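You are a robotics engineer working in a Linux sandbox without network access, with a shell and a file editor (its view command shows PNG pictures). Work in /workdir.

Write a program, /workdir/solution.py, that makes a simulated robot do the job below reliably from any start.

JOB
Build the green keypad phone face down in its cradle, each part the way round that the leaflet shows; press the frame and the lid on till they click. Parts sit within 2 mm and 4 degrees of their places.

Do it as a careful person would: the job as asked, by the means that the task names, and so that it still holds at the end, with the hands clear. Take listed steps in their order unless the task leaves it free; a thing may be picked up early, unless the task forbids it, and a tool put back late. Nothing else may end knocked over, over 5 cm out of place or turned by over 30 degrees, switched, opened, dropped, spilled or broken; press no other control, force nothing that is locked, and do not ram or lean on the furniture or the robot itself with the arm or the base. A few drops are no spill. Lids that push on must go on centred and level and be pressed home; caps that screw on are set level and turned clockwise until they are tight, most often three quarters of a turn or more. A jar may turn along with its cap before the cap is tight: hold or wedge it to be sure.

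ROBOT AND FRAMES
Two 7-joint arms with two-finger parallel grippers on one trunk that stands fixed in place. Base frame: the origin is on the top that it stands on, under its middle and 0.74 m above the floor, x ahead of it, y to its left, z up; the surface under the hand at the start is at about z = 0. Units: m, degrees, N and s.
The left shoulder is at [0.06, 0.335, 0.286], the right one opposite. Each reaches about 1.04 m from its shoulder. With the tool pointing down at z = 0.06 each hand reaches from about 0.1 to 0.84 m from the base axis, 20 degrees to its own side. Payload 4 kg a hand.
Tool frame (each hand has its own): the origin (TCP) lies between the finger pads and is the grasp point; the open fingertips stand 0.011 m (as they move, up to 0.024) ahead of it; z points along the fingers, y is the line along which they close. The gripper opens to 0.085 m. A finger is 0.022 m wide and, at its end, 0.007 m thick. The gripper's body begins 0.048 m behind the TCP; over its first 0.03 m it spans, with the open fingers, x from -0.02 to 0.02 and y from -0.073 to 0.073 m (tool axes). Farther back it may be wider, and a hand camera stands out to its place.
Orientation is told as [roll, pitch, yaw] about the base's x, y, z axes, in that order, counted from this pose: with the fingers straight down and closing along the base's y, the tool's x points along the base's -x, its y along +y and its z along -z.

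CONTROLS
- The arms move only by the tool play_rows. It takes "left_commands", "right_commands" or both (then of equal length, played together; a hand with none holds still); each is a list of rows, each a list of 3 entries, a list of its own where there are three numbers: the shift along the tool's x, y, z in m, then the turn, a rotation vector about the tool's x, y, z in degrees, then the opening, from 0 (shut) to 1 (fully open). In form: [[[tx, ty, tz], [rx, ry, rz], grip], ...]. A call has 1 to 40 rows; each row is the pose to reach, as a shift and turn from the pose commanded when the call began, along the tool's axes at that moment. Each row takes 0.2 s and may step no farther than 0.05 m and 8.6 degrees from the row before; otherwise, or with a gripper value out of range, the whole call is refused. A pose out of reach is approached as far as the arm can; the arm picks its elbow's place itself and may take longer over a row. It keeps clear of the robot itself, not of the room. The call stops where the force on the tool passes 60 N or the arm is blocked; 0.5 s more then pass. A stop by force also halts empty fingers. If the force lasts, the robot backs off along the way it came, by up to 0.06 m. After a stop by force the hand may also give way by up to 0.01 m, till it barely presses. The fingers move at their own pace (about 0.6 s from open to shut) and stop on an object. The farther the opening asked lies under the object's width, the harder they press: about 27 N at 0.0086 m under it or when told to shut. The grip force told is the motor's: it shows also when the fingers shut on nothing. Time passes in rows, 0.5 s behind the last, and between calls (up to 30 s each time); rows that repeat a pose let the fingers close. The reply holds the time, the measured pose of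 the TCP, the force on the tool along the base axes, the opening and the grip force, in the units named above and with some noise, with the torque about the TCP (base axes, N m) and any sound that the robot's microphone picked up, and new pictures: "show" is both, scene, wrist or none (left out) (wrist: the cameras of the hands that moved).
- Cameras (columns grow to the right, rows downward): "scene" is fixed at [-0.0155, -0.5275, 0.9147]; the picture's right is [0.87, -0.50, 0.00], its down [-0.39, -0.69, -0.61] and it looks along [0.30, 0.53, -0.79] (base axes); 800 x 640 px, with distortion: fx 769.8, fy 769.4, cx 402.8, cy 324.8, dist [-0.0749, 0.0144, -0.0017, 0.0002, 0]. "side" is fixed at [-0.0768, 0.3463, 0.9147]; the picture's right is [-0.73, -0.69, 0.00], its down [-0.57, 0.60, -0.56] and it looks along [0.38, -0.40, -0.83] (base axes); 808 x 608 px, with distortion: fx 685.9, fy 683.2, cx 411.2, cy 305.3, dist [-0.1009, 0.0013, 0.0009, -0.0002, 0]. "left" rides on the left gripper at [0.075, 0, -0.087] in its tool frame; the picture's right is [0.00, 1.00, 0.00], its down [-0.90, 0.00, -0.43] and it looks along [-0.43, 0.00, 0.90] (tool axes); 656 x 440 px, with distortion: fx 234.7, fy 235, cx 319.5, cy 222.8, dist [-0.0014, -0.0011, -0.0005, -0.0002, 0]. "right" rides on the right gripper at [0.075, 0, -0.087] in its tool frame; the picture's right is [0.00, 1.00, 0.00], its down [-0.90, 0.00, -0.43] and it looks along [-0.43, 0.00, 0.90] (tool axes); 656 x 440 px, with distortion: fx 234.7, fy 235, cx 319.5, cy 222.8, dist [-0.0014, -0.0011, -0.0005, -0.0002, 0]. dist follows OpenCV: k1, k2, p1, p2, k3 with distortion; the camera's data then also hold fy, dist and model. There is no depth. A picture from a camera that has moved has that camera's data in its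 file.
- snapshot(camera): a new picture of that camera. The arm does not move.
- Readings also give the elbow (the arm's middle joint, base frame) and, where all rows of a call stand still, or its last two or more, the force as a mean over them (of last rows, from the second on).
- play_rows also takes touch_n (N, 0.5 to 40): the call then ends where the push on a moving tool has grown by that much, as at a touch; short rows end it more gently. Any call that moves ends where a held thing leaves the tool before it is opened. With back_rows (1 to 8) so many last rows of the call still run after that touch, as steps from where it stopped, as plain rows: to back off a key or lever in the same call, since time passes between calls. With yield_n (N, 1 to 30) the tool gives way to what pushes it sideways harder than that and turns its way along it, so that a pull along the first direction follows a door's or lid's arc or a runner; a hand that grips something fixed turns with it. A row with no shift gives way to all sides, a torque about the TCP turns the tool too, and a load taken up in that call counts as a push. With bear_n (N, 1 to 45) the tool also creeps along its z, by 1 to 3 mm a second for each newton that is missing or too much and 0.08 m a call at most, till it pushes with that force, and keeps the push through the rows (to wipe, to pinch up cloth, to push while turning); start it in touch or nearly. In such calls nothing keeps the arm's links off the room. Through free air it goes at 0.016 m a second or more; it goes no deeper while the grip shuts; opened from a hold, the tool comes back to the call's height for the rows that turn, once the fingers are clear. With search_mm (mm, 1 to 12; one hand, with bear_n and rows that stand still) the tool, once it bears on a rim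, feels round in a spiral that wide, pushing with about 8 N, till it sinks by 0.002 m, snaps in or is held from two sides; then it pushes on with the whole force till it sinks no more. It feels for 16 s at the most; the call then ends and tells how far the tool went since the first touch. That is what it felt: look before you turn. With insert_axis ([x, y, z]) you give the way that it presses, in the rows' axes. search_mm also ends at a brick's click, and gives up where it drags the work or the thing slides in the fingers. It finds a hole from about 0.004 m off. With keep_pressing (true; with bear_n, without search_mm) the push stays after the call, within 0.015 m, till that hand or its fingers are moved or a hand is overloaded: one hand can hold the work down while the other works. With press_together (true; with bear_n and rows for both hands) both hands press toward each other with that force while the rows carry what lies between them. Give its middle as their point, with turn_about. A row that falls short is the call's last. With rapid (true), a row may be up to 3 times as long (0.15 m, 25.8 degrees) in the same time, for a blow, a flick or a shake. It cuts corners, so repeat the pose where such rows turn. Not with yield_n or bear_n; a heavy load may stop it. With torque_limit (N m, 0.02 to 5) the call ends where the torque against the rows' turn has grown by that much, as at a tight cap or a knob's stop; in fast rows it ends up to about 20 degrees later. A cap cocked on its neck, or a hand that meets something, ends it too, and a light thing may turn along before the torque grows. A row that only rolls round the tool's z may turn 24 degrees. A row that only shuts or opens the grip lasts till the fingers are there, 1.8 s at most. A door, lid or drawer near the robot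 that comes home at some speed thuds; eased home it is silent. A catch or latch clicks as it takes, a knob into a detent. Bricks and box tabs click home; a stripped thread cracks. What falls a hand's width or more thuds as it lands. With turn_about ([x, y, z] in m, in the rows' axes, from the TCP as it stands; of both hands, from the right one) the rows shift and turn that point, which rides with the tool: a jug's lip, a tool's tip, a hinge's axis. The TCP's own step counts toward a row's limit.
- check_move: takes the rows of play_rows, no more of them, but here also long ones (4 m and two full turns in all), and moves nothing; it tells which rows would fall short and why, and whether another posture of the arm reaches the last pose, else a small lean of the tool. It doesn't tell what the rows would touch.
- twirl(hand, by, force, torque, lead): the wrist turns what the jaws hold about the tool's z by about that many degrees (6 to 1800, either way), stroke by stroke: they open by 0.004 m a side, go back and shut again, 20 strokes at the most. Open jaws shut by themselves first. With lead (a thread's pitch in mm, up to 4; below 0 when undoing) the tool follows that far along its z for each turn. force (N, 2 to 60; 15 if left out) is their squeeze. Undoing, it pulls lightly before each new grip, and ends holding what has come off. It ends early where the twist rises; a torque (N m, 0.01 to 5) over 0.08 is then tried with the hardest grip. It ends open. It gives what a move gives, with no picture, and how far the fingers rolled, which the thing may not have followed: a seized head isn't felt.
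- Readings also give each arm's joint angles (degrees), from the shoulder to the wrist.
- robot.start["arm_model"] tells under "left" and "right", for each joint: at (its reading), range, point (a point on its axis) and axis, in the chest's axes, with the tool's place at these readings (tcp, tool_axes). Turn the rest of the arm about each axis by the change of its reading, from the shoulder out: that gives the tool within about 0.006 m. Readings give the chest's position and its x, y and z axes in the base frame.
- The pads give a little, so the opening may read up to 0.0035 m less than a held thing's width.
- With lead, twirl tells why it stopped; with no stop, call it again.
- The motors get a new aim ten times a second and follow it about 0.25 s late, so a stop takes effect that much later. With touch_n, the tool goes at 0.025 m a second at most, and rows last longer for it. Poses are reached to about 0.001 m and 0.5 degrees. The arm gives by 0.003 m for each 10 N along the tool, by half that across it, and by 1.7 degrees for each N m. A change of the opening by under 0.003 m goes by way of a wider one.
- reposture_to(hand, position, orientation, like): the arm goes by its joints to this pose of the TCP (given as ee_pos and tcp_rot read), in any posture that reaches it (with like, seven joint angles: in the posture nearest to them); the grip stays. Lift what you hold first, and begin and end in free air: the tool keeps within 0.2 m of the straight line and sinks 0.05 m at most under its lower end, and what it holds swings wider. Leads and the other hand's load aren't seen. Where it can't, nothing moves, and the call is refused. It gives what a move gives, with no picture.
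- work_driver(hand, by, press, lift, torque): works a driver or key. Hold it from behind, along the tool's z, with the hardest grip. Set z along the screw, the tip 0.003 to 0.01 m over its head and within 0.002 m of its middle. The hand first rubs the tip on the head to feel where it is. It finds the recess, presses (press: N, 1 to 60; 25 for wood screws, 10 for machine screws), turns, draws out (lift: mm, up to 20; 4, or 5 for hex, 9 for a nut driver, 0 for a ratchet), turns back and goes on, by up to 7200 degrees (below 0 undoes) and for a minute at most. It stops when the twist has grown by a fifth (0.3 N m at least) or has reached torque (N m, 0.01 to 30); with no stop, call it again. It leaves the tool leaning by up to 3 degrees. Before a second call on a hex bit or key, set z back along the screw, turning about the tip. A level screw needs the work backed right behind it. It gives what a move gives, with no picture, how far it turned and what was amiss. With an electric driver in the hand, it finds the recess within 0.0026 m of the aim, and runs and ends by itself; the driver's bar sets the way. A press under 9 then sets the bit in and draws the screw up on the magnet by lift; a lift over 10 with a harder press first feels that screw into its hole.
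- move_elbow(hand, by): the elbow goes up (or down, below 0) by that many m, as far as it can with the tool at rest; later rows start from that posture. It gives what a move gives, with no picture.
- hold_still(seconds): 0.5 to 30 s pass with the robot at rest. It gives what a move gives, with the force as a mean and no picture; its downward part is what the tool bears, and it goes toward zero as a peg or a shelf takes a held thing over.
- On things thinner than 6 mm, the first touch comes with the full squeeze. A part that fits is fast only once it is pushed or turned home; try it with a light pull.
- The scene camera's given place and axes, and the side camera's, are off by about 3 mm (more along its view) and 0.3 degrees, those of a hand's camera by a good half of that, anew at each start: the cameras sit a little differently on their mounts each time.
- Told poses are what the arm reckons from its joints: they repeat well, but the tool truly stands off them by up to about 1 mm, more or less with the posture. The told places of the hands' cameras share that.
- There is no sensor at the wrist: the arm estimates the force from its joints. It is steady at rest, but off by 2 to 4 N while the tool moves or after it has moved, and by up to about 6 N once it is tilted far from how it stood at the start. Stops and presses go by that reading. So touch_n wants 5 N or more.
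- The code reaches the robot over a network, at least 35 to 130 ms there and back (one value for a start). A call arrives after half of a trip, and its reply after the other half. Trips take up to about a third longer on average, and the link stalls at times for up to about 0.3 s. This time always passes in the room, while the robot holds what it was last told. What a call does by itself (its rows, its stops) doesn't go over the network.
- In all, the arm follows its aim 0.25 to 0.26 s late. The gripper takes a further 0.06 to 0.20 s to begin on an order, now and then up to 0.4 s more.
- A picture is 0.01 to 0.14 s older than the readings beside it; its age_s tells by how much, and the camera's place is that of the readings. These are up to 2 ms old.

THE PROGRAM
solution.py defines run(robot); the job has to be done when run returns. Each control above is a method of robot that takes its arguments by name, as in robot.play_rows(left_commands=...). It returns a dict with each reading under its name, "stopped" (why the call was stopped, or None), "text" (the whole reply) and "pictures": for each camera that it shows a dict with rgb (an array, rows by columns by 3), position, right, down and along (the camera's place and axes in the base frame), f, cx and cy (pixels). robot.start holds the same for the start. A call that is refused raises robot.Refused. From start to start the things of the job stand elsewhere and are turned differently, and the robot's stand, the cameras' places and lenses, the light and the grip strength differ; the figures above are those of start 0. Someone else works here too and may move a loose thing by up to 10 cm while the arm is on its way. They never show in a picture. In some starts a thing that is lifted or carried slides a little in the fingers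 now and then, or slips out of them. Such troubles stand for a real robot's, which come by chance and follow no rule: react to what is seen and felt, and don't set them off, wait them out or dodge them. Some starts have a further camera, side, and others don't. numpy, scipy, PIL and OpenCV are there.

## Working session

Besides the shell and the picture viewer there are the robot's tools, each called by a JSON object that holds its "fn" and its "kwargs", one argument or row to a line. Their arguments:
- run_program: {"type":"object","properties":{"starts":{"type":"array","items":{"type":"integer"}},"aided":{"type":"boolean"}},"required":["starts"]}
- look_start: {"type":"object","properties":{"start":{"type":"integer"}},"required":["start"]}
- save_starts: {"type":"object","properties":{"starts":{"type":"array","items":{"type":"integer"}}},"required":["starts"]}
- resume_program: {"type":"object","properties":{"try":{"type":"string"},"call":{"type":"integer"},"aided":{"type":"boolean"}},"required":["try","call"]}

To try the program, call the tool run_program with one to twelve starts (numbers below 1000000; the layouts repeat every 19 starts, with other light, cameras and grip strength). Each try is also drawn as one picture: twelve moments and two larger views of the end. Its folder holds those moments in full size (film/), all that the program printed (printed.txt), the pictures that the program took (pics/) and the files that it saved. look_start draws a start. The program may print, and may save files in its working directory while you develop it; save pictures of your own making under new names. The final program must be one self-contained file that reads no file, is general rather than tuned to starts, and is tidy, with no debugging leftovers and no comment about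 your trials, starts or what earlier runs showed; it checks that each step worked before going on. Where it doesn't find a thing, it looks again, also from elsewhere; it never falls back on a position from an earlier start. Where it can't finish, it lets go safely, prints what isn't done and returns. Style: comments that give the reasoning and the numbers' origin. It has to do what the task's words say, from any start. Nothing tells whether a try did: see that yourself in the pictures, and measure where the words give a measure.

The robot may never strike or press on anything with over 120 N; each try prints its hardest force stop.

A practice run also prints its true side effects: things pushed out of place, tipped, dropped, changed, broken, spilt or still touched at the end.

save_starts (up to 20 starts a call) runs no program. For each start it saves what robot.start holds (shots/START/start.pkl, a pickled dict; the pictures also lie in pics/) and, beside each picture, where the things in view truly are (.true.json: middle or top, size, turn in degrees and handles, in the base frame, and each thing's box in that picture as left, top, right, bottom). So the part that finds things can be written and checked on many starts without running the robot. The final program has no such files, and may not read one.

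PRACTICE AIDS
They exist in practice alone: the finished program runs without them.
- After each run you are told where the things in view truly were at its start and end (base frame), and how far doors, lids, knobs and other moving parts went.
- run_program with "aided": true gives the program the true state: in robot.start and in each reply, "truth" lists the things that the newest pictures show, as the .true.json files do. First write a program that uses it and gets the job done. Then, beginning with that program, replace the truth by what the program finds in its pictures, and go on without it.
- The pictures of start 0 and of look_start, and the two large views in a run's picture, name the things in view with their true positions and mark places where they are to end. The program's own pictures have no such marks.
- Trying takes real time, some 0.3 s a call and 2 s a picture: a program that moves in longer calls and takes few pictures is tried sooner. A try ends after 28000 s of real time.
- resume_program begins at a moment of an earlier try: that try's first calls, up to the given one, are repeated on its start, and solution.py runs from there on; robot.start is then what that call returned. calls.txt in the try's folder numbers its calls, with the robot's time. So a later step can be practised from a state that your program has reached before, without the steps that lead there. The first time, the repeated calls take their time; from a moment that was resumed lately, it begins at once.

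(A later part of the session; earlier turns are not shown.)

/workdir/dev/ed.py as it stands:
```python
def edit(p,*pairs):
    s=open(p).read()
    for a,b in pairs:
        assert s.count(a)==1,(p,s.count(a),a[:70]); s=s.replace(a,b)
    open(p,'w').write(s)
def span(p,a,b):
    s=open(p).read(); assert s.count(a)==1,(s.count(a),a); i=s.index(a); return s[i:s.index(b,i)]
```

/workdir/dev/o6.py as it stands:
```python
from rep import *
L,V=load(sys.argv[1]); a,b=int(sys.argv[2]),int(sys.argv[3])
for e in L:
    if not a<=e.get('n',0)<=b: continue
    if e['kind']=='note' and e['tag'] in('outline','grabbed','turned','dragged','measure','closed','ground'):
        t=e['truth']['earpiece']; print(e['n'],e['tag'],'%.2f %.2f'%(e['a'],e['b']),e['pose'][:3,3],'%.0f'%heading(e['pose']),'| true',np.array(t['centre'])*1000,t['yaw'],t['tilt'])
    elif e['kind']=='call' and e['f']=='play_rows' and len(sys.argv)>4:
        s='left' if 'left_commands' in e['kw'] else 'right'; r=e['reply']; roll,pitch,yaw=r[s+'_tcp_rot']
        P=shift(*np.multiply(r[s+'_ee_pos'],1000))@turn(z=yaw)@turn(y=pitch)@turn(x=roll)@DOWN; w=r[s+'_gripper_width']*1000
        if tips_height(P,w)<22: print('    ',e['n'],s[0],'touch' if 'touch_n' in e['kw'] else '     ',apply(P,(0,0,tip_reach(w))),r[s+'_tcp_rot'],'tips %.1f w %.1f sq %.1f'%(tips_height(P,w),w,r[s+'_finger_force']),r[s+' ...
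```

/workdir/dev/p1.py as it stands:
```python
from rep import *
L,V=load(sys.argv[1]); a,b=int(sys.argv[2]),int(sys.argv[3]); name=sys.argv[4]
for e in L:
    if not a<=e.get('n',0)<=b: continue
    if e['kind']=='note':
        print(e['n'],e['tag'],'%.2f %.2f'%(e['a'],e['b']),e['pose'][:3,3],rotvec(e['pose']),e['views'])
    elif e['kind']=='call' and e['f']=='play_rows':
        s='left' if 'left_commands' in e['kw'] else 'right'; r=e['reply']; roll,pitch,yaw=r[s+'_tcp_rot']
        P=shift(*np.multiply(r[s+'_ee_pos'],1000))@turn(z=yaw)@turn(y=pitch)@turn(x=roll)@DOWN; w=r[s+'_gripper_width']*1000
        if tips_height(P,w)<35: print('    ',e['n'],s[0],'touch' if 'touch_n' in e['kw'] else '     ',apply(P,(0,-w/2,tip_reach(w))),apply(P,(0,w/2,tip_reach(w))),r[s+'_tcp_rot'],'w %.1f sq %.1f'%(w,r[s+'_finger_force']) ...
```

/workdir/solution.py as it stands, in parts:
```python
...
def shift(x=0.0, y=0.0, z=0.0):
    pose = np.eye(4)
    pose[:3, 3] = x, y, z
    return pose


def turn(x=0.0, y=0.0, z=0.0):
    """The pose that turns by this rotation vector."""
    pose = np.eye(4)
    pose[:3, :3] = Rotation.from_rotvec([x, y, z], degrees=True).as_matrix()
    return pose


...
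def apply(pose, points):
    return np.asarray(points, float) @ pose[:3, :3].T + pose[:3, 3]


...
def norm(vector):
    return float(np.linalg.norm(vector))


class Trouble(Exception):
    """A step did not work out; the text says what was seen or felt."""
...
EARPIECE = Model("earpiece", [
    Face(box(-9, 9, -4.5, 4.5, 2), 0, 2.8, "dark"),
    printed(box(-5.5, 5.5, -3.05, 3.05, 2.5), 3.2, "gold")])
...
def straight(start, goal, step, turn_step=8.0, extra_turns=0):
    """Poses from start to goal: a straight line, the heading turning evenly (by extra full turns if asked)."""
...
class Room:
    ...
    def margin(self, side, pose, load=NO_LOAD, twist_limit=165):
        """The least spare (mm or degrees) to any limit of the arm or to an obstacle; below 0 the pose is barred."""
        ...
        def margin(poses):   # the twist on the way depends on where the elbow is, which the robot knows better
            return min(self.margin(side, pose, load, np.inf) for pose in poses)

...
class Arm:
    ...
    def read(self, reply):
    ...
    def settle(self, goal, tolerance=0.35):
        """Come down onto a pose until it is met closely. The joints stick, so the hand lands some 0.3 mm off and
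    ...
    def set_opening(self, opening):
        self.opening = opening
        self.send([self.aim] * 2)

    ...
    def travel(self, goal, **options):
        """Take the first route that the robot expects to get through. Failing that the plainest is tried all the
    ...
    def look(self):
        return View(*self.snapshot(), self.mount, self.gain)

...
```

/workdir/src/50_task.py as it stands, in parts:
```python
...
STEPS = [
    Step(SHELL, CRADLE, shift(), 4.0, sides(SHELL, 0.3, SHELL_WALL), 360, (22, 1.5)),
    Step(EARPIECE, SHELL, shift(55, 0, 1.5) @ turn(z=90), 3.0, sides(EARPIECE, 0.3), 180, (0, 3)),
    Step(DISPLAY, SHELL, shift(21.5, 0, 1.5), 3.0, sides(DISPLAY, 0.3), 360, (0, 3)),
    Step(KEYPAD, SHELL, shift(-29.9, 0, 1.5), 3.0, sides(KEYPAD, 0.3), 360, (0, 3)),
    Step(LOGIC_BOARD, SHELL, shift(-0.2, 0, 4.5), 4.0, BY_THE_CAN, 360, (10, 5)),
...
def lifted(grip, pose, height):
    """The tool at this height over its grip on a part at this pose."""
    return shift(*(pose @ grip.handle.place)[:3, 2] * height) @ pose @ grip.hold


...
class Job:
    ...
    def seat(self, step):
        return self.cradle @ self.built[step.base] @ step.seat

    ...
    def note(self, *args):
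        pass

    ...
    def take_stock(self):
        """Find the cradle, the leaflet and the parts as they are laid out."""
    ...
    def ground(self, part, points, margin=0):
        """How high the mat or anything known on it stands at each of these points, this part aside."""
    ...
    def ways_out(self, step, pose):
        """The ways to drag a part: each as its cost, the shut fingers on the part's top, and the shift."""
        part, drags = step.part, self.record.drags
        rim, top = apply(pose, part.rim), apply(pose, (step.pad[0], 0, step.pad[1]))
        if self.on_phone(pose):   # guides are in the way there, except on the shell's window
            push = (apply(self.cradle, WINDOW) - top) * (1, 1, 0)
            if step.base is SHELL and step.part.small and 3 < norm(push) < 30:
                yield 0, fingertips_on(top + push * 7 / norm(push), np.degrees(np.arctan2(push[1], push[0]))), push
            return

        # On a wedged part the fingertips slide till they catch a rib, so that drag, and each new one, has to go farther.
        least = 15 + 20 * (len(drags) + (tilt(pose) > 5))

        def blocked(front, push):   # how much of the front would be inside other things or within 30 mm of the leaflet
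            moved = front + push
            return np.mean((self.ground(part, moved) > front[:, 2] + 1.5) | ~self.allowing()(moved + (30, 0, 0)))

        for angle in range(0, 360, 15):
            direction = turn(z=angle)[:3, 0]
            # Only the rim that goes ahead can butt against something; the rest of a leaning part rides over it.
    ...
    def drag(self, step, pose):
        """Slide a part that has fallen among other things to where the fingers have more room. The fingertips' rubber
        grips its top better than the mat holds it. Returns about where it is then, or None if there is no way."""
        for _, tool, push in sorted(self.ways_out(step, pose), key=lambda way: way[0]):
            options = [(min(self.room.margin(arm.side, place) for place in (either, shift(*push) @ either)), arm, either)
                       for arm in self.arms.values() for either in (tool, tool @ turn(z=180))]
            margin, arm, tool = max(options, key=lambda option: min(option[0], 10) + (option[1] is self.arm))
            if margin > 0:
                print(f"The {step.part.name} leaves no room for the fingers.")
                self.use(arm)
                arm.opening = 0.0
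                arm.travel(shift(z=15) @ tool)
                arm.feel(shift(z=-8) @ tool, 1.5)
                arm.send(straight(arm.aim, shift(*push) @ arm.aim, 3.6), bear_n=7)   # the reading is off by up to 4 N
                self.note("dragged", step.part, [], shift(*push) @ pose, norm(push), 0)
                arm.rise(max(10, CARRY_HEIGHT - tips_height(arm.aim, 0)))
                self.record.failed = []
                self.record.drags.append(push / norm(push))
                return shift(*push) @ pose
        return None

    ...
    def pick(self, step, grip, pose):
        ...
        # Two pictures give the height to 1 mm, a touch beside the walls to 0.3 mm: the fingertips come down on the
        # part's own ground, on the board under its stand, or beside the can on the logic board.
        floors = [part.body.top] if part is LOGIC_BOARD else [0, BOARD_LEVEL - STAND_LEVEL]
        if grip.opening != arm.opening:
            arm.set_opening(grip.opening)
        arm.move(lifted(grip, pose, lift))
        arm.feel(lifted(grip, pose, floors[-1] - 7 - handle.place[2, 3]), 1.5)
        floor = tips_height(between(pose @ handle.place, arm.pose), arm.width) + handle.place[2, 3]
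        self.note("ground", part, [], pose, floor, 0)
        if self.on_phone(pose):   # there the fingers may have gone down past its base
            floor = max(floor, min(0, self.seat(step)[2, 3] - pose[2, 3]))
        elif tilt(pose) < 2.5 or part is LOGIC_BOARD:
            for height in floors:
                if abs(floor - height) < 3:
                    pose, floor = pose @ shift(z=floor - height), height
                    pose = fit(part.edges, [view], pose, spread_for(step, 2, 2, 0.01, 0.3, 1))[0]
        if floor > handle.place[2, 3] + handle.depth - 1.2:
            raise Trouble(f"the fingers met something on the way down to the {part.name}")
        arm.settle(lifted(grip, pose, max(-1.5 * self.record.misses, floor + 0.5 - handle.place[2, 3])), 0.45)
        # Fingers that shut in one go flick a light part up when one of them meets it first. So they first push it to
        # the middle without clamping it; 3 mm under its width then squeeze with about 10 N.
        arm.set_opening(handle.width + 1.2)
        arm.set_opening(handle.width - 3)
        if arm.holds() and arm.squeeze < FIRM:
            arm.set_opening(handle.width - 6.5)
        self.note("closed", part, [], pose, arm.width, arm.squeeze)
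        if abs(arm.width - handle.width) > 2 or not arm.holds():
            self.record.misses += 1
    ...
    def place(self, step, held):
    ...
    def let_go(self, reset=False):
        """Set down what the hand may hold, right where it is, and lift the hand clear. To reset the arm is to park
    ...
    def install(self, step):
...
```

```bash
cd /workdir/dev; python - <<'E'
from ed import edit,span
p='../src/50_task.py'
edit(p,("""        self.note("ground", part, [], pose, floor, 0)
""","""        self.note("ground", part, [], pose, floor, 0)
        # The fingers ride up a part as thin as the earpiece unless they stay right on its ground.
        stay_down = part is EARPIECE and floor > -3
"""),
("""        arm.settle(lifted(grip, pose, max(-1.5 * self.record.misses, floor + 0.5 - handle.place[2, 3])), 0.45)
""","""        if not stay_down:
            arm.settle(lifted(grip, pose, max(-1.5 * self.record.misses, floor + 0.5 - handle.place[2, 3])), 0.45)
"""),
("""        # On a wedged part the fingertips slide till they catch a rib, so that drag, and each new one, has to go farther.
""","""        # On a wedged part the fingertips slide till they catch a rib, so that drag and each new one must go farther.
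"""),
("""        for _, tool, push in sorted(self.ways_out(step, pose), key=lambda way: way[0]):
            options = [(min(self.room.margin(arm.side, place) for place in (either, shift(*push) @ either)), arm, either)
""","""        for _, tool, push in sorted(self.ways_out(step, pose), key=lambda way: way[0]):
            slide = shift(*push)
            options = [(min(self.room.margin(arm.side, place) for place in (either, slide @ either)), arm, either)
"""),
("""straight(arm.aim, shift(*push) @ arm.aim, 3.6)""","""straight(arm.aim, slide @ arm.aim, 3.6)"""),
("""[], shift(*push) @ pose, norm(push), 0)""","""[], slide @ pose, norm(push), 0)"""),
("""                return shift(*push) @ pose
        return None""","""                return slide @ pose
        return None"""))
E
cat > x_ear2.py <<'E'

# ---- experiment: let the earpiece go over the shell, the mat or a board
_place=Job.place; _rng=[None]; _drops=[0]
class _End(Exception): pass
class _Stop(Exception): pass
def _tr():
    t=_T['earpiece']; return '%s %s %s t%s %s'%(_rob.n,t['centre'],t['yaw'],t.get('tilt'),t['foot_top_z'])
def _p(job,step,held):
    arm=job.arm
    if _rng[0] is None: _rng[0]=np.random.default_rng(int(abs(_rob.start['left_joint angles'][0])*10+abs(_rob.start['right_joint angles'][3])*1000)+SEED)
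    g=_rng[0]
    if step.part is EARPIECE and _drops[0]<4 and _rob.n<400:
        _drops[0]+=1
        if _drops[0]==2: spot=shift(g.uniform(-20,10),g.uniform(-36,-34),g.uniform(13,18))
        else: spot=shift(g.uniform(-55,-5),g.uniform(-16,16),g.uniform(13,20))
        over=job.cradle@spot@step.seat@turn(z=g.uniform(-40,40))@np.linalg.inv(held)
        arm.travel(over,load=apply(held,step.part.rim))
        job.lying[step.part]=job.seat(step)
        arm.set_opening(arm.width+5); arm.look()
        print('lies',_tr())
        raise _End()
    _place(job,step,held)
def _a(job):
    job.take_stock(); job.install(STEPS[0])
    for _ in range(5):
        try: job.install(STEPS[1]); break
        except _End: job.let_go()
        except _Stop: print('STOP'); break
    print('END',_tr()); raise Trouble('experiment over')
_rec=Job.recover
def _r(job,trouble):
    _rec(job,trouble); print('    ',_tr())
    if 'not to be found' in str(trouble) or _rob.n>560: raise _Stop()
_lead=Job.leads
def _l(job,step):
    for lead in _lead(job,step):
        if _rob.n>600: return
        yield lead
Job.place=_p; Job.assemble=_a; Job.recover=_r; Job.leads=_l
SEED=1
E
cd ..; cat src/*.py dev/x_ear2.py dev/hook.py > solution.py; python -c "import ast;ast.parse(open('solution.py').read())"; awk 'length>120' src/*.py
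```

```text
(no output)
```

{"fn": "run_program", "kwargs": {
  "starts": [710,714,703,716,717,718],
  "aided": true
}}

```text
start 710: the program ran to its end; ended at 742 s after 577 calls; force stops 0; side effects: none; picture: runs/050_start710/film.png
truly, at the start (base frame, m): front shell middle [0.39, 0.248, 0.019], turned -114.0 degrees; rubber keypad middle [0.276, 0.298, 0.017], turned -114.0 degrees; small display middle [0.238, 0.212, 0.017], turned -114.0 degrees; earpiece middle [0.192, -0.23, 0.017], turned -76.0 degrees; logic board middle [0.353, 0.162, 0.017], turned -114.0 degrees; round loudspeaker middle [0.235, -0.219, 0.018], turned -76.0 degrees; square camera middle [0.249, -0.274, 0.018], turned -76.0 degrees; vibration motor middle [0.206, -0.285, 0.018], turned -76.0 degrees; slim battery middle [0.196, -0.165, 0.018], turned -76.0 degrees; middle frame middle [0.168, 0.01, 0.006], turned -68.0 degrees; battery lid middle [0.328, -0.343, 0.009], turned 49.0 degrees; keypad phone leaflet middle [0.596, -0.039, 0.133], turned -88.0 degrees; front parts board middle [0.33, 0.223, 0.008], turned -114.0 degrees; rear parts board middle [0.288, -0.202, 0.008], turned -76.0 degrees
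truly, at the end (base frame, m): front shell middle [0.35, 0.03, 0.016], turned -90.0 degrees; rubber keypad middle [0.276, 0.298, 0.017], turned -114.0 degrees; small display middle [0.238, 0.212, 0.017], turned -114.0 degrees; earpiece middle [0.377, 0.022, 0.015], turned 126.0 degrees; logic board middle [0.353, 0.162, 0.017], turned -114.0 degrees; round loudspeaker middle [0.235, -0.219, 0.018], turned -76.0 degrees; square camera middle [0.249, -0.274, 0.018], turned -76.0 degrees; vibration motor middle [0.206, -0.285, 0.018], turned -76.0 degrees; slim battery middle [0.196, -0.165, 0.018], turned -76.0 degrees; middle frame middle [0.168, 0.01, 0.006], turned -68.0 degrees; battery lid middle [0.328, -0.343, 0.009], turned 49.0 degrees; black rubber pad middle [0.14, -0.665, 0.018], turned -90.0 degrees; keypad phone leaflet middle [0.596, -0.039, 0.133], turned -88.0 degrees; pink phone body middle [0.24, -0.665, 0.019], turned -90.0 degrees; front parts board middle [0.33, 0.223, 0.008], turned -114.0 degrees; phone parts board middle [0.24, -0.665, 0.008], turned -90.0 degrees
Trying again: the part has slipped out of the fingers.
     107 [0.387, 0.017, 0.015] 153.0 t180 [0.014, 0.017]
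The earpiece does not lie face up.
Trying again: the fingers missed the tumbled earpiece.
     237 [0.387, 0.017, 0.015] 153.0 t180 [0.014, 0.017]
The earpiece does not lie face up.
Trying again: the fingers missed the tumbled earpiece.
     256 [0.386, 0.017, 0.015] 153.0 t180 [0.014, 0.017]
The earpiece does not lie face up.
The earpiece leaves no room for the fingers.
The earpiece does not lie face up.
The earpiece does not lie face up.
Trying again: the part has slipped out of the fingers.
     328 [0.324, 0.031, 0.015] -174.0 t0 [0.014, 0.017]
lies 378 [0.375, -0.021, 0.005] 165.0 t90 [0.0, 0.009]
The earpiece does not lie face up.
Trying again: the fingers missed the tumbled earpiece.
     449 [0.377, -0.017, 0.005] 167.0 t65 [0.0, 0.009]
The earpiece does not lie face up.
The earpiece leaves no room for the fingers.
The earpiece does not lie face up.
The earpiece leaves no room for the fingers.
The earpiece does not lie face up.
The earpiece does not lie face up.
Trying again: the part has slipped out of the fingers.
     575 [0.377, 0.022, 0.015] 126.0 t180 [0.014, 0.017]
STOP
END 575 [0.377, 0.022, 0.015] 126.0 t180 [0.014, 0.017]
Not done: experiment over. Not in place: earpiece, display, keypad, logic board, middle frame, vibration motor, square camera, loudspeaker, battery, lid
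calls 577 t 742.0 MB 329

start 714: the program ran to its end; ended at 556 s after 446 calls; force stops 0; side effects: none; picture: runs/050_start714/film.png
truly, at the start (base frame, m): front shell middle [0.292, 0.315, 0.019], turned -70.0 degrees; rubber keypad middle [0.175, 0.273, 0.017], turned -70.0 degrees; small display middle [0.207, 0.184, 0.017], turned -70.0 degrees; earpiece middle [0.25, -0.109, 0.017], turned -90.0 degrees; logic board middle [0.324, 0.227, 0.017], turned -70.0 degrees; round loudspeaker middle [0.295, -0.109, 0.018], turned -90.0 degrees; square camera middle [0.295, -0.165, 0.018], turned -90.0 degrees; vibration motor middle [0.25, -0.165, 0.018], turned -90.0 degrees; slim battery middle [0.27, -0.047, 0.018], turned -90.0 degrees; middle frame middle [0.426, -0.073, 0.014], turned -81.0 degrees; battery lid middle [0.089, -0.181, 0.004], turned -2.0 degrees; rear parts board middle [0.35, -0.105, 0.008], turned -90.0 degrees; front parts board middle [0.266, 0.256, 0.008], turned -70.0 degrees; keypad phone leaflet middle [0.616, 0.091, 0.133], turned -91.0 degrees; red scrap tray middle [0.31, 0.545, 0.011], turned -90.0 degrees
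truly, at the end (base frame, m): front shell middle [0.35, 0.08, 0.016], turned -90.0 degrees; rubber keypad middle [0.175, 0.273, 0.017], turned -70.0 degrees; small display middle [0.207, 0.184, 0.017], turned -70.0 degrees; earpiece middle [0.404, 0.079, 0.015], turned 90.0 degrees; logic board middle [0.324, 0.227, 0.017], turned -70.0 degrees; round loudspeaker middle [0.295, -0.109, 0.018], turned -90.0 degrees; square camera middle [0.295, -0.165, 0.018], turned -90.0 degrees; vibration motor middle [0.25, -0.165, 0.018], turned -90.0 degrees; slim battery middle [0.27, -0.047, 0.018], turned -90.0 degrees; middle frame middle [0.426, -0.073, 0.014], turned -81.0 degrees; battery lid middle [0.089, -0.181, 0.004], turned -2.0 degrees; rear parts board middle [0.35, -0.105, 0.008], turned -90.0 degrees; black rubber pad middle [0.14, -0.615, 0.018], turned -90.0 degrees; keypad phone leaflet middle [0.616, 0.091, 0.133], turned -91.0 degrees; pink phone body middle [0.24, -0.615, 0.019], turned -90.0 degrees; phone parts board middle [0.24, -0.615, 0.008], turned -90.0 degrees
lies 111 [0.357, 0.078, 0.015] -80.0 t0 [0.014, 0.017]
Trying again: the fingers closed to 6.0 mm on the earpiece.
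     177 [0.357, 0.078, 0.015] -82.0 t0 [0.014, 0.017]
Trying again: the fingers closed to 5.6 mm on the earpiece.
     194 [0.357, 0.078, 0.015] -80.0 t0 [0.014, 0.017]
The earpiece leaves no room for the fingers.
lies 229 [0.391, 0.011, 0.005] 90.0 t90 [0.0, 0.009]
The earpiece does not lie face up.
The earpiece does not lie face up.
END 444 [0.404, 0.079, 0.015] 90.0 t0 [0.014, 0.017]
Not done: experiment over. Not in place: display, keypad, logic board, middle frame, vibration motor, square camera, loudspeaker, battery, lid
calls 446 t 555.9 MB 320

start 703: the program ran to its end; ended at 367 s after 348 calls; force stops 0; side effects: none; picture: runs/050_start703/film.png
truly, at the start (base frame, m): front shell middle [0.342, 0.24, 0.019], turned -83.0 degrees; rubber keypad middle [0.218, 0.224, 0.017], turned -83.0 degrees; small display middle [0.23, 0.13, 0.017], turned -83.0 degrees; earpiece middle [0.262, -0.206, 0.017], turned -93.0 degrees; logic board middle [0.354, 0.146, 0.017], turned -83.0 degrees; round loudspeaker middle [0.307, -0.208, 0.018], turned -93.0 degrees; square camera middle [0.303, -0.264, 0.018], turned -93.0 degrees; vibration motor middle [0.259, -0.262, 0.018], turned -93.0 degrees; slim battery middle [0.286, -0.145, 0.018], turned -93.0 degrees; middle frame middle [0.179, -0.001, 0.006], turned -51.0 degrees; battery lid middle [0.428, -0.349, 0.009], turned -139.0 degrees; rear parts board middle [0.362, -0.208, 0.008], turned -93.0 degrees; front parts board middle [0.303, 0.187, 0.008], turned -83.0 degrees; keypad phone leaflet middle [0.611, 0.026, 0.133], turned -90.0 degrees
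truly, at the end (base frame, m): front shell middle [0.35, -0.02, 0.016], turned -90.0 degrees; rubber keypad middle [0.218, 0.224, 0.017], turned -83.0 degrees; small display middle [0.23, 0.13, 0.017], turned -83.0 degrees; earpiece middle [0.405, -0.021, 0.015], turned 90.0 degrees; logic board middle [0.354, 0.146, 0.017], turned -83.0 degrees; round loudspeaker middle [0.307, -0.208, 0.018], turned -93.0 degrees; square camera middle [0.303, -0.264, 0.018], turned -93.0 degrees; vibration motor middle [0.259, -0.262, 0.018], turned -93.0 degrees; slim battery middle [0.286, -0.145, 0.018], turned -93.0 degrees; middle frame middle [0.179, -0.001, 0.006], turned -51.0 degrees; battery lid middle [0.428, -0.349, 0.009], turned -139.0 degrees; rear parts board middle [0.362, -0.208, 0.008], turned -93.0 degrees; keypad phone leaflet middle [0.611, 0.026, 0.133], turned -90.0 degrees; camera rest middle [0.3, 0.74, 0.008], turned -90.0 degrees; front parts board middle [0.303, 0.187, 0.008], turned -83.0 degrees; orange phone cover middle [0.35, 0.6, 0.031], turned -90.0 degrees
lies 99 [0.39, -0.02, 0.015] -89.0 t0 [0.014, 0.017]
Trying again: the fingers closed to 6.4 mm on the earpiece.
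     124 [0.389, -0.021, 0.015] -90.0 t0 [0.014, 0.017]
Trying again: the earpiece did not go home.
     147 [0.391, -0.021, 0.015] -90.0 t0 [0.014, 0.017]
Trying again: the fingers met something on the way down to the earpiece.
     161 [0.392, -0.022, 0.015] -90.0 t0 [0.014, 0.017]
The earpiece leaves no room for the fingers.
lies 194 [0.382, -0.088, 0.002] 99.0 t0 [0.0, 0.003]
lies 224 [0.378, -0.021, 0.015] 64.0 t0 [0.014, 0.017]
lies 293 [0.37, -0.012, 0.015] 109.0 t0 [0.014, 0.017]
END 344 [0.405, -0.021, 0.015] 90.0 t0 [0.014, 0.017]
Not done: experiment over. Not in place: display, keypad, logic board, middle frame, vibration motor, square camera, loudspeaker, battery, lid
calls 348 t 367.0 MB 309

start 716: the program ran to its end; ended at 322 s after 305 calls; force stops 0; side effects: none; picture: runs/050_start716/film.png
truly, at the start (base frame, m): front shell middle [0.375, 0.274, 0.019], turned -88.0 degrees; rubber keypad middle [0.25, 0.27, 0.017], turned -88.0 degrees; small display middle [0.254, 0.176, 0.017], turned -88.0 degrees; earpiece middle [0.244, -0.11, 0.017], turned -101.0 degrees; logic board middle [0.379, 0.18, 0.017], turned -88.0 degrees; round loudspeaker middle [0.288, -0.119, 0.018], turned -101.0 degrees; square camera middle [0.277, -0.174, 0.018], turned -101.0 degrees; vibration motor middle [0.233, -0.165, 0.018], turned -101.0 degrees; slim battery middle [0.276, -0.053, 0.018], turned -101.0 degrees; middle frame middle [0.292, -0.365, 0.006], turned 99.0 degrees; battery lid middle [0.464, -0.109, 0.01], turned -6.0 degrees; rear parts board middle [0.343, -0.125, 0.008], turned -101.0 degrees; keypad phone leaflet middle [0.621, 0.007, 0.133], turned -90.0 degrees; front parts board middle [0.332, 0.226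, 0.008], turned -88.0 degrees; red scrap tray middle [0.31, 0.495, 0.011], turned -90.0 degrees; camera leaflet middle [0.609, 0.65, 0.133], turned -90.0 degrees
truly, at the end (base frame, m): front shell middle [0.35, 0.03, 0.016], turned -90.0 degrees; rubber keypad middle [0.25, 0.27, 0.017], turned -88.0 degrees; small display middle [0.254, 0.176, 0.017], turned -88.0 degrees; earpiece middle [0.405, 0.031, 0.015], turned 88.0 degrees; logic board middle [0.379, 0.18, 0.017], turned -88.0 degrees; round loudspeaker middle [0.288, -0.119, 0.018], turned -101.0 degrees; square camera middle [0.277, -0.174, 0.018], turned -101.0 degrees; vibration motor middle [0.233, -0.165, 0.018], turned -101.0 degrees; slim battery middle [0.276, -0.053, 0.018], turned -101.0 degrees; middle frame middle [0.292, -0.365, 0.006], turned 99.0 degrees; battery lid middle [0.464, -0.109, 0.01], turned -6.0 degrees; rear parts board middle [0.343, -0.125, 0.008], turned -101.0 degrees; black rubber pad middle [0.14, -0.665, 0.018], turned -90.0 degrees; pink phone body middle [0.24, -0.665, 0.019], turned -90.0 degrees; keypad phone leaflet middle [0.621, 0.007, 0.133], turned -90.0 degrees; phone parts board middle [0.24, -0.665, 0.008], turned -90.0 degrees
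lies 103 [0.383, 0.043, 0.015] -55.0 t0 [0.014, 0.017]
The earpiece leaves no room for the fingers.
lies 152 [0.391, -0.011, 0.014] 13.0 t0 [0.012, 0.015]
lies 183 [0.387, 0.023, 0.015] 82.0 t0 [0.014, 0.017]
Trying again: the fingers met something on the way down to the earpiece.
     205 [0.387, 0.023, 0.015] 82.0 t0 [0.014, 0.017]
Trying again: the fingers met something on the way down to the earpiece.
     219 [0.387, 0.023, 0.015] 82.0 t0 [0.014, 0.017]
The earpiece leaves no room for the fingers.
lies 253 [0.371, 0.022, 0.015] 70.0 t0 [0.014, 0.017]
END 303 [0.405, 0.031, 0.015] 88.0 t0 [0.014, 0.017]
Not done: experiment over. Not in place: display, keypad, logic board, middle frame, vibration motor, square camera, loudspeaker, battery, lid
calls 305 t 322.4 MB 309

start 717: the program ran to its end; ended at 754 s after 614 calls; force stops 0; side effects: none; picture: runs/050_start717/film.png
truly, at the start (base frame, m): front shell middle [0.293, 0.279, 0.019], turned -75.0 degrees; rubber keypad middle [0.172, 0.246, 0.017], turned -75.0 degrees; small display middle [0.197, 0.156, 0.017], turned -75.0 degrees; earpiece middle [0.256, -0.069, 0.017], turned -126.0 degrees; logic board middle [0.317, 0.188, 0.017], turned -75.0 degrees; round loudspeaker middle [0.292, -0.095, 0.018], turned -126.0 degrees; square camera middle [0.26, -0.141, 0.018], turned -126.0 degrees; vibration motor middle [0.223, -0.115, 0.018], turned -126.0 degrees; slim battery middle [0.308, -0.03, 0.018], turned -126.0 degrees; middle frame middle [0.183, -0.239, 0.006], turned 51.0 degrees; battery lid middle [0.387, -0.149, 0.012], turned 34.0 degrees; rear parts board middle [0.339, -0.124, 0.008], turned -126.0 degrees; keypad phone leaflet middle [0.612, 0.046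, 0.133], turned -91.0 degrees; red scrap tray middle [0.31, 0.545, 0.011], turned -90.0 degrees; camera leaflet middle [0.609, 0.7, 0.133], turned -90.0 degrees; front parts board middle [0.262, 0.222, 0.008], turned -75.0 degrees
truly, at the end (base frame, m): front shell middle [0.35, 0.08, 0.016], turned -90.0 degrees; rubber keypad middle [0.172, 0.246, 0.017], turned -75.0 degrees; small display middle [0.197, 0.156, 0.017], turned -75.0 degrees; earpiece middle [0.451, 0.16, 0.002], turned 0.0 degrees; logic board middle [0.317, 0.188, 0.017], turned -75.0 degrees; round loudspeaker middle [0.292, -0.095, 0.018], turned -126.0 degrees; square camera middle [0.26, -0.141, 0.018], turned -126.0 degrees; vibration motor middle [0.223, -0.115, 0.018], turned -126.0 degrees; slim battery middle [0.308, -0.03, 0.018], turned -126.0 degrees; middle frame middle [0.183, -0.239, 0.006], turned 51.0 degrees; battery lid middle [0.387, -0.149, 0.012], turned 34.0 degrees; front parts board middle [0.262, 0.222, 0.008], turned -75.0 degrees; black rubber pad middle [0.14, -0.615, 0.018], turned -90.0 degrees; rear parts board middle [0.339, -0.124, 0.008], turned -126.0 degrees; pink phone body middle [0.24, -0.615, 0.019], turned -90.0 degrees; phone parts board middle [0.24, -0.615, 0.008], turned -90.0 degrees
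lies 110 [0.371, 0.08, 0.015] -116.0 t0 [0.014, 0.017]
lies 200 [0.405, -0.036, 0.002] 74.0 t180 [0.0, 0.003]
The earpiece does not lie face up.
The earpiece does not lie face up.
Trying again: the fingers missed the tumbled earpiece.
     342 [0.442, 0.212, 0.002] 0.0 t180 [0.0, 0.003]
The earpiece does not lie face up.
Trying again: the earpiece is not to be found.
     612 [0.451, 0.16, 0.002] 0.0 t180 [0.0, 0.003]
STOP
END 612 [0.451, 0.16, 0.002] 0.0 t180 [0.0, 0.003]
Not done: experiment over. Not in place: earpiece, display, keypad, logic board, middle frame, vibration motor, square camera, loudspeaker, battery, lid
calls 614 t 754.0 MB 377

start 718: the program ran to its end; ended at 407 s after 371 calls; force stops 0; side effects: none; picture: runs/050_start718/film.png
truly, at the start (base frame, m): front shell middle [0.353, 0.148, 0.019], turned -86.0 degrees; rubber keypad middle [0.228, 0.14, 0.017], turned -86.0 degrees; small display middle [0.234, 0.046, 0.017], turned -86.0 degrees; earpiece middle [0.246, -0.319, 0.017], turned -105.0 degrees; logic board middle [0.359, 0.054, 0.017], turned -86.0 degrees; round loudspeaker middle [0.29, -0.331, 0.018], turned -105.0 degrees; square camera middle [0.275, -0.385, 0.018], turned -105.0 degrees; vibration motor middle [0.232, -0.373, 0.018], turned -105.0 degrees; slim battery middle [0.281, -0.264, 0.018], turned -105.0 degrees; middle frame middle [0.168, -0.447, 0.006], turned 58.0 degrees; battery lid middle [0.219, -0.137, 0.004], turned -1.0 degrees; rear parts board middle [0.344, -0.341, 0.008], turned -105.0 degrees; keypad phone leaflet middle [0.598, -0.125, 0.133], turned -90.0 degrees; front parts board middle [0.311, 0.098, 0.008], turned -86.0 degrees; white phone screen middle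 [0.34, -0.815, 0.016], turned -90.0 degrees
truly, at the end (base frame, m): front shell middle [0.35, -0.12, 0.016], turned -90.0 degrees; rubber keypad middle [0.228, 0.14, 0.017], turned -86.0 degrees; small display middle [0.234, 0.046, 0.017], turned -86.0 degrees; earpiece middle [0.405, -0.12, 0.015], turned -89.0 degrees; logic board middle [0.359, 0.054, 0.017], turned -86.0 degrees; round loudspeaker middle [0.29, -0.331, 0.018], turned -105.0 degrees; square camera middle [0.275, -0.385, 0.018], turned -105.0 degrees; vibration motor middle [0.232, -0.373, 0.018], turned -105.0 degrees; slim battery middle [0.281, -0.264, 0.018], turned -105.0 degrees; middle frame middle [0.168, -0.447, 0.006], turned 58.0 degrees; battery lid middle [0.219, -0.137, 0.004], turned -1.0 degrees; front parts board middle [0.311, 0.098, 0.008], turned -86.0 degrees; keypad phone leaflet middle [0.598, -0.125, 0.133], turned -90.0 degrees; black rubber pad middle [0.14, -0.815, 0.018], turned -90.0 degrees; pink phone body middle [0.24, -0.815, 0.019], turned -90.0 degrees; phone parts board middle [0.24, -0.815, 0.008], turned -90.0 degrees
lies 112 [0.372, -0.108, 0.015] -121.0 t0 [0.014, 0.017]
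Trying again: the fingers met something on the way down to the earpiece.
     134 [0.372, -0.108, 0.015] -121.0 t0 [0.014, 0.017]
The earpiece leaves no room for the fingers.
lies 167 [0.413, -0.178, 0.002] -79.0 t0 [0.0, 0.003]
lies 197 [0.357, -0.121, 0.015] -104.0 t0 [0.014, 0.017]
Trying again: the fingers met something on the way down to the earpiece.
     220 [0.357, -0.121, 0.015] -104.0 t0 [0.014, 0.017]
Trying again: the fingers met something on the way down to the earpiece.
     234 [0.357, -0.121, 0.015] -104.0 t0 [0.014, 0.017]
The earpiece leaves no room for the fingers.
lies 274 [0.355, -0.131, 0.015] -66.0 t0 [0.014, 0.017]
Trying again: the fingers met something on the way down to the earpiece.
     299 [0.355, -0.131, 0.015] -66.0 t0 [0.014, 0.017]
Trying again: the fingers met something on the way down to the earpiece.
     313 [0.355, -0.131, 0.015] -66.0 t0 [0.014, 0.017]
The earpiece leaves no room for the fingers.
END 369 [0.405, -0.12, 0.015] -89.0 t0 [0.014, 0.017]
Not done: experiment over. Not in place: display, keypad, logic board, middle frame, vibration motor, square camera, loudspeaker, battery, lid
calls 371 t 407.4 MB 309
```

```bash
cd /workdir/dev; python p1.py 050_start717 270 380 'earpiece' | grep -v survey | cut -c1-190; python o6.py 050_start717 380 612 | cut -c1-150 | head -50
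```

```text
     270 r       [467.6 -94.8 34.0] [488.6 -12.4 34.0] [0.0, 0.0, -14.3] w 85.1 sq 0.0 [1.8, -0.5, 0.7] ([0.405, -0.036, 0.002], 74.0, 180, [0.0, 0.003])
271 outline 18.00 9.00 [405.0 -35.7 0.0] [0.0 0.0 166.0] [69]
     304 l       [414.5 -31.7 25.5] [398.4 -27.6 25.5] [0.0, -0.2, 75.8] w 16.6 sq 0.0 [-0.1, 2.1, 1.1] ([0.405, -0.036, 0.002], 74.0, 180, [0.0, 0.003])
     305 l touch [414.8 -32.0 -0.0] [398.7 -27.9 -0.0] [0.0, -0.1, 75.8] w 16.6 sq 0.3 [-0.1, 1.0, 1.2] ([0.405, -0.036, 0.002], 74.0, 180, [0.0, 0.003])
     306 l       [413.5 -31.6 -0.1] [399.9 -28.1 -0.1] [0.0, -0.1, 75.8] w 14.1 sq 0.1 [-0.1, 1.2, 0.8] ([0.405, -0.036, 0.002], 74.0, 180, [0.0, 0.003])
     307 l       [411.6 -31.2 -0.1] [401.9 -28.7 -0.1] [0.0, -0.1, 75.8] w 10.0 sq 0.1 [0.0, 1.4, -0.2] ([0.405, -0.037, 0.002], 74.0, 180, [0.0, 0.003])
     308 l       [411.2 -31.1 -0.1] [402.3 -28.8 -0.1] [0.0, -0.1, 75.8] w 9.2 sq 10.2 [0.0, 1.3, -0.3] ([0.406, -0.037, 0.002], 76.0, 180, [0.0, 0.003])
308 grabbed 9.20 10.20 [405.0 -35.7 0.0] [0.0 0.0 166.0] []
     313 l       [457.7 155.6 14.7] [457.6 164.8 14.7] [0.2, -0.1, 0.3] w 9.2 sq 10.4 [0.5, 0.2, 0.2] ([0.453, 0.158, 0.016], 1.0, 180, [0.015, 0.018])
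     314 l       [457.9 155.5 15.0] [457.8 164.7 15.0] [0.2, -0.1, 0.3] w 9.2 sq 10.2 [0.5, 0.3, 0.6] ([0.453, 0.158, 0.017], 1.0, 180, [0.015, 0.018])
     315 l touch [458.6 155.1 -0.1] [458.5 164.3 -0.1] [0.2, -0.1, 0.3] w 9.2 sq 10.3 [0.3, 1.1, 2.0] ([0.454, 0.158, 0.002], 0.0, 180, [0.0, 0.003])
     316 l       [458.6 155.2 1.0] [458.5 164.4 1.0] [0.2, -0.1, 0.3] w 9.2 sq 10.4 [0.9, 1.2, 0.4] ([0.454, 0.158, 0.003], 0.0, 180, [0.001, 0.004])
     317 l       [458.5 152.5 0.1] [458.5 166.2 0.1] [-0.2, -0.2, 0.0] w 13.7 sq 0.1 [0.2, 0.7, 0.8] ([0.454, 0.158, 0.002], 0.0, 180, [0.0, 0.003])
318 turned 0.00 0.00 [451.8 159.7 0.0] [0.0 0.0 90.0] []
325 measure 0.62 0.33 [449.8 153.7 1.9] [0.0 -0.0 177.7] [77, 78]
325 measure 0.37 0.45 [406.7 137.7 32.0] [-0.1 0.0 161.9] [78]
     327 l       [408.4 84.8 33.8] [493.5 84.1 33.9] [0.1, -0.3, -90.5] w 85.1 sq 0.1 [1.2, 2.1, 0.5] ([0.454, 0.158, 0.002], 0.0, 180, [0.0, 0.003])
328 outline 18.00 9.00 [453.8 160.2 0.0] [-0.0 -0.0 -90.0] [79]
     332 l       [466.2 154.6 34.1] [440.7 154.7 34.0] [-0.4, 52.4, 89.6] w 25.5 sq 0.2 [0.1, 1.0, 1.2] ([0.442, 0.21, 0.002], 0.0, 180, [0.0, 0.003])
     333 l touch [467.0 154.2 8.6] [441.5 154.3 8.5] [-0.2, 52.3, 89.6] w 25.5 sq 0.0 [0.2, 1.8, 1.8] ([0.442, 0.212, 0.002], 0.0, 180, [0.0, 0.003])
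     334 l       [464.7 153.7 8.9] [441.8 153.8 8.8] [-0.2, 52.3, 89.7] w 22.9 sq 0.4 [0.5, 1.2, 1.2] ([0.442, 0.212, 0.002], 0.0, 180, [0.0, 0.003])
     335 l       [462.7 153.7 8.9] [443.8 153.7 8.9] [-0.2, 52.4, 89.7] w 18.9 sq 0.2 [0.1, 1.5, 1.4] ([0.442, 0.212, 0.002], 0.0, 180, [0.0, 0.003])
     336 l       [461.2 153.6 8.9] [445.3 153.6 8.8] [-0.2, 52.4, 89.7] w 15.9 sq 0.1 [0.3, 1.5, 1.6] ([0.442, 0.212, 0.002], 0.0, 180, [0.0, 0.003])
     337 l       [459.1 153.5 8.8] [447.3 153.6 8.8] [-0.1, 52.4, 89.7] w 11.8 sq 0.0 [0.4, 1.5, 1.4] ([0.442, 0.212, 0.002], 0.0, 180, [0.0, 0.003])
     338 l       [457.7 153.6 8.8] [448.8 153.6 8.8] [-0.2, 52.4, 89.7] w 8.9 sq 0.0 [0.2, 1.4, 1.4] ([0.442, 0.212, 0.002], 0.0, 180, [0.0, 0.003])
     339 l       [456.3 153.6 8.9] [450.4 153.6 8.8] [-0.2, 52.4, 89.7] w 5.9 sq 0.0 [0.1, 1.3, 1.1] ([0.442, 0.212, 0.002], 0.0, 180, [0.0, 0.003])
     340 l       [453.3 153.8 9.0] [453.3 153.8 9.0] [-0.2, 52.4, 89.7] w 0.0 sq 21.7 [0.1, 1.2, 1.1] ([0.442, 0.212, 0.002], 0.0, 180, [0.0, 0.003])
340 grabbed 0.00 21.70 [453.8 160.2 0.0] [0.0 0.0 90.0] []
340 trouble 0.00 0.00 [453.3 172.9 23.7] [95.8 -96.1 47.2] []
     341 l       [456.3 153.6 8.9] [450.4 153.6 8.8] [-0.2, 52.4, 89.7] w 5.9 sq 0.1 [-0.1, 1.5, 1.9] ([0.442, 0.212, 0.002], 0.0, 180, [0.0, 0.003])
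362 measure 0.73 0.14 [438.1 147.3 26.2] [0.0 -0.0 114.5] [80, 81]
362 measure 0.36 0.38 [408.4 137.6 28.2] [-0.1 0.1 147.6] [81]
     364 l       [411.7 85.6 33.4] [496.8 85.4 33.3] [-0.1, 0.1, -90.1] w 85.1 sq 0.0 [-0.6, 0.2, 0.8] ([0.442, 0.212, 0.002], 0.0, 180, [0.0, 0.003])
365 outline 18.38 4.60 [422.6 122.8 0.0] [-0.0 -0.0 -96.3] [82]
     367 l       [379.9 48.6 33.5] [465.0 48.4 33.4] [-0.1, 0.1, -90.1] w 85.1 sq 0.0 [-0.4, 0.8, 1.4] ([0.442, 0.212, 0.002], 0.0, 180, [0.0, 0.003])
408 measure 0.62 0.33 [444.3 208.4 6.8] -175 | true [442.0 212.0 2.0] 0.0 180
408 measure 0.35 0.00 [380.9 202.9 28.0] 15 | true [442.0 212.0 2.0] 0.0 180
411 outline 18.00 9.00 [442.1 213.1 0.0] -90 | true [442.0 212.0 2.0] 0.0 180
414 outline 18.00 9.00 [442.6 213.1 0.0] 90 | true [442.0 212.0 2.0] 0.0 180
420 grabbed 8.90 10.00 [442.6 213.1 0.0] 90 | true [442.0 213.0 2.0] 0.0 180
429 turned 0.00 0.00 [451.8 159.7 0.0] 90 | true [451.0 160.0 2.0] 0.0 180
435 measure 0.63 0.31 [450.4 151.9 -1.2] 174 | true [451.0 160.0 2.0] 0.0 180
435 measure 0.37 0.38 [404.1 136.9 30.4] 156 | true [451.0 160.0 2.0] 0.0 180
438 outline 20.99 4.14 [422.0 121.8 0.0] -93 | true [451.0 160.0 2.0] 0.0 180
480 measure 0.57 0.54 [286.0 111.1 17.8] 180 | true [451.0 160.0 2.0] 0.0 180
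480 measure 0.31 0.55 [290.2 207.1 2.6] 104 | true [451.0 160.0 2.0] 0.0 180
490 measure 0.70 0.00 [321.1 473.6 0.0] 82 | true [451.0 160.0 2.0] 0.0 180
490 measure 0.42 0.00 [256.0 461.7 12.0] 7 | true [451.0 160.0 2.0] 0.0 180
501 measure 0.61 0.31 [228.8 -242.2 21.4] -16 | true [451.0 160.0 2.0] 0.0 180
501 measure 0.42 0.00 [160.5 -289.3 28.0] -135 | true [451.0 160.0 2.0] 0.0 180
512 measure 0.62 0.00 [382.2 69.7 8.0] 15 | true [451.0 160.0 2.0] 0.0 180
512 measure 0.40 0.00 [349.4 185.4 0.0] -45 | true [451.0 160.0 2.0] 0.0 180
515 outline 13.97 2.86 [406.8 109.5 13.1] 79 | true [451.0 160.0 2.0] 0.0 180
550 measure 0.66 0.43 [334.0 20.6 24.5] 161 | true [451.0 160.0 2.0] 0.0 180
550 measure 0.38 0.00 [298.2 -69.2 24.0] 45 | true [451.0 160.0 2.0] 0.0 180
559 measure 0.63 0.29 [439.8 159.9 1.1] 89 | true [451.0 160.0 2.0] 0.0 180
559 measure 0.36 0.00 [375.1 189.3 12.0] -30 | true [451.0 160.0 2.0] 0.0 180
562 outline 17.27 2.27 [403.1 172.6 0.0] -165 | true [451.0 160.0 2.0] 0.0 180
571 measure 0.59 0.23 [247.7 -152.7 -7.6] 79 | true [451.0 160.0 2.0] 0.0 180
571 measure 0.30 0.74 [193.7 -221.6 11.4] 42 | true [451.0 160.0 2.0] 0.0 180
581 measure 0.62 0.00 [361.0 92.9 12.0] -0 | true [451.0 160.0 2.0] 0.0 180
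581 measure 0.38 0.00 [330.2 -15.4 20.0] 15 | true [451.0 160.0 2.0] 0.0 180
```

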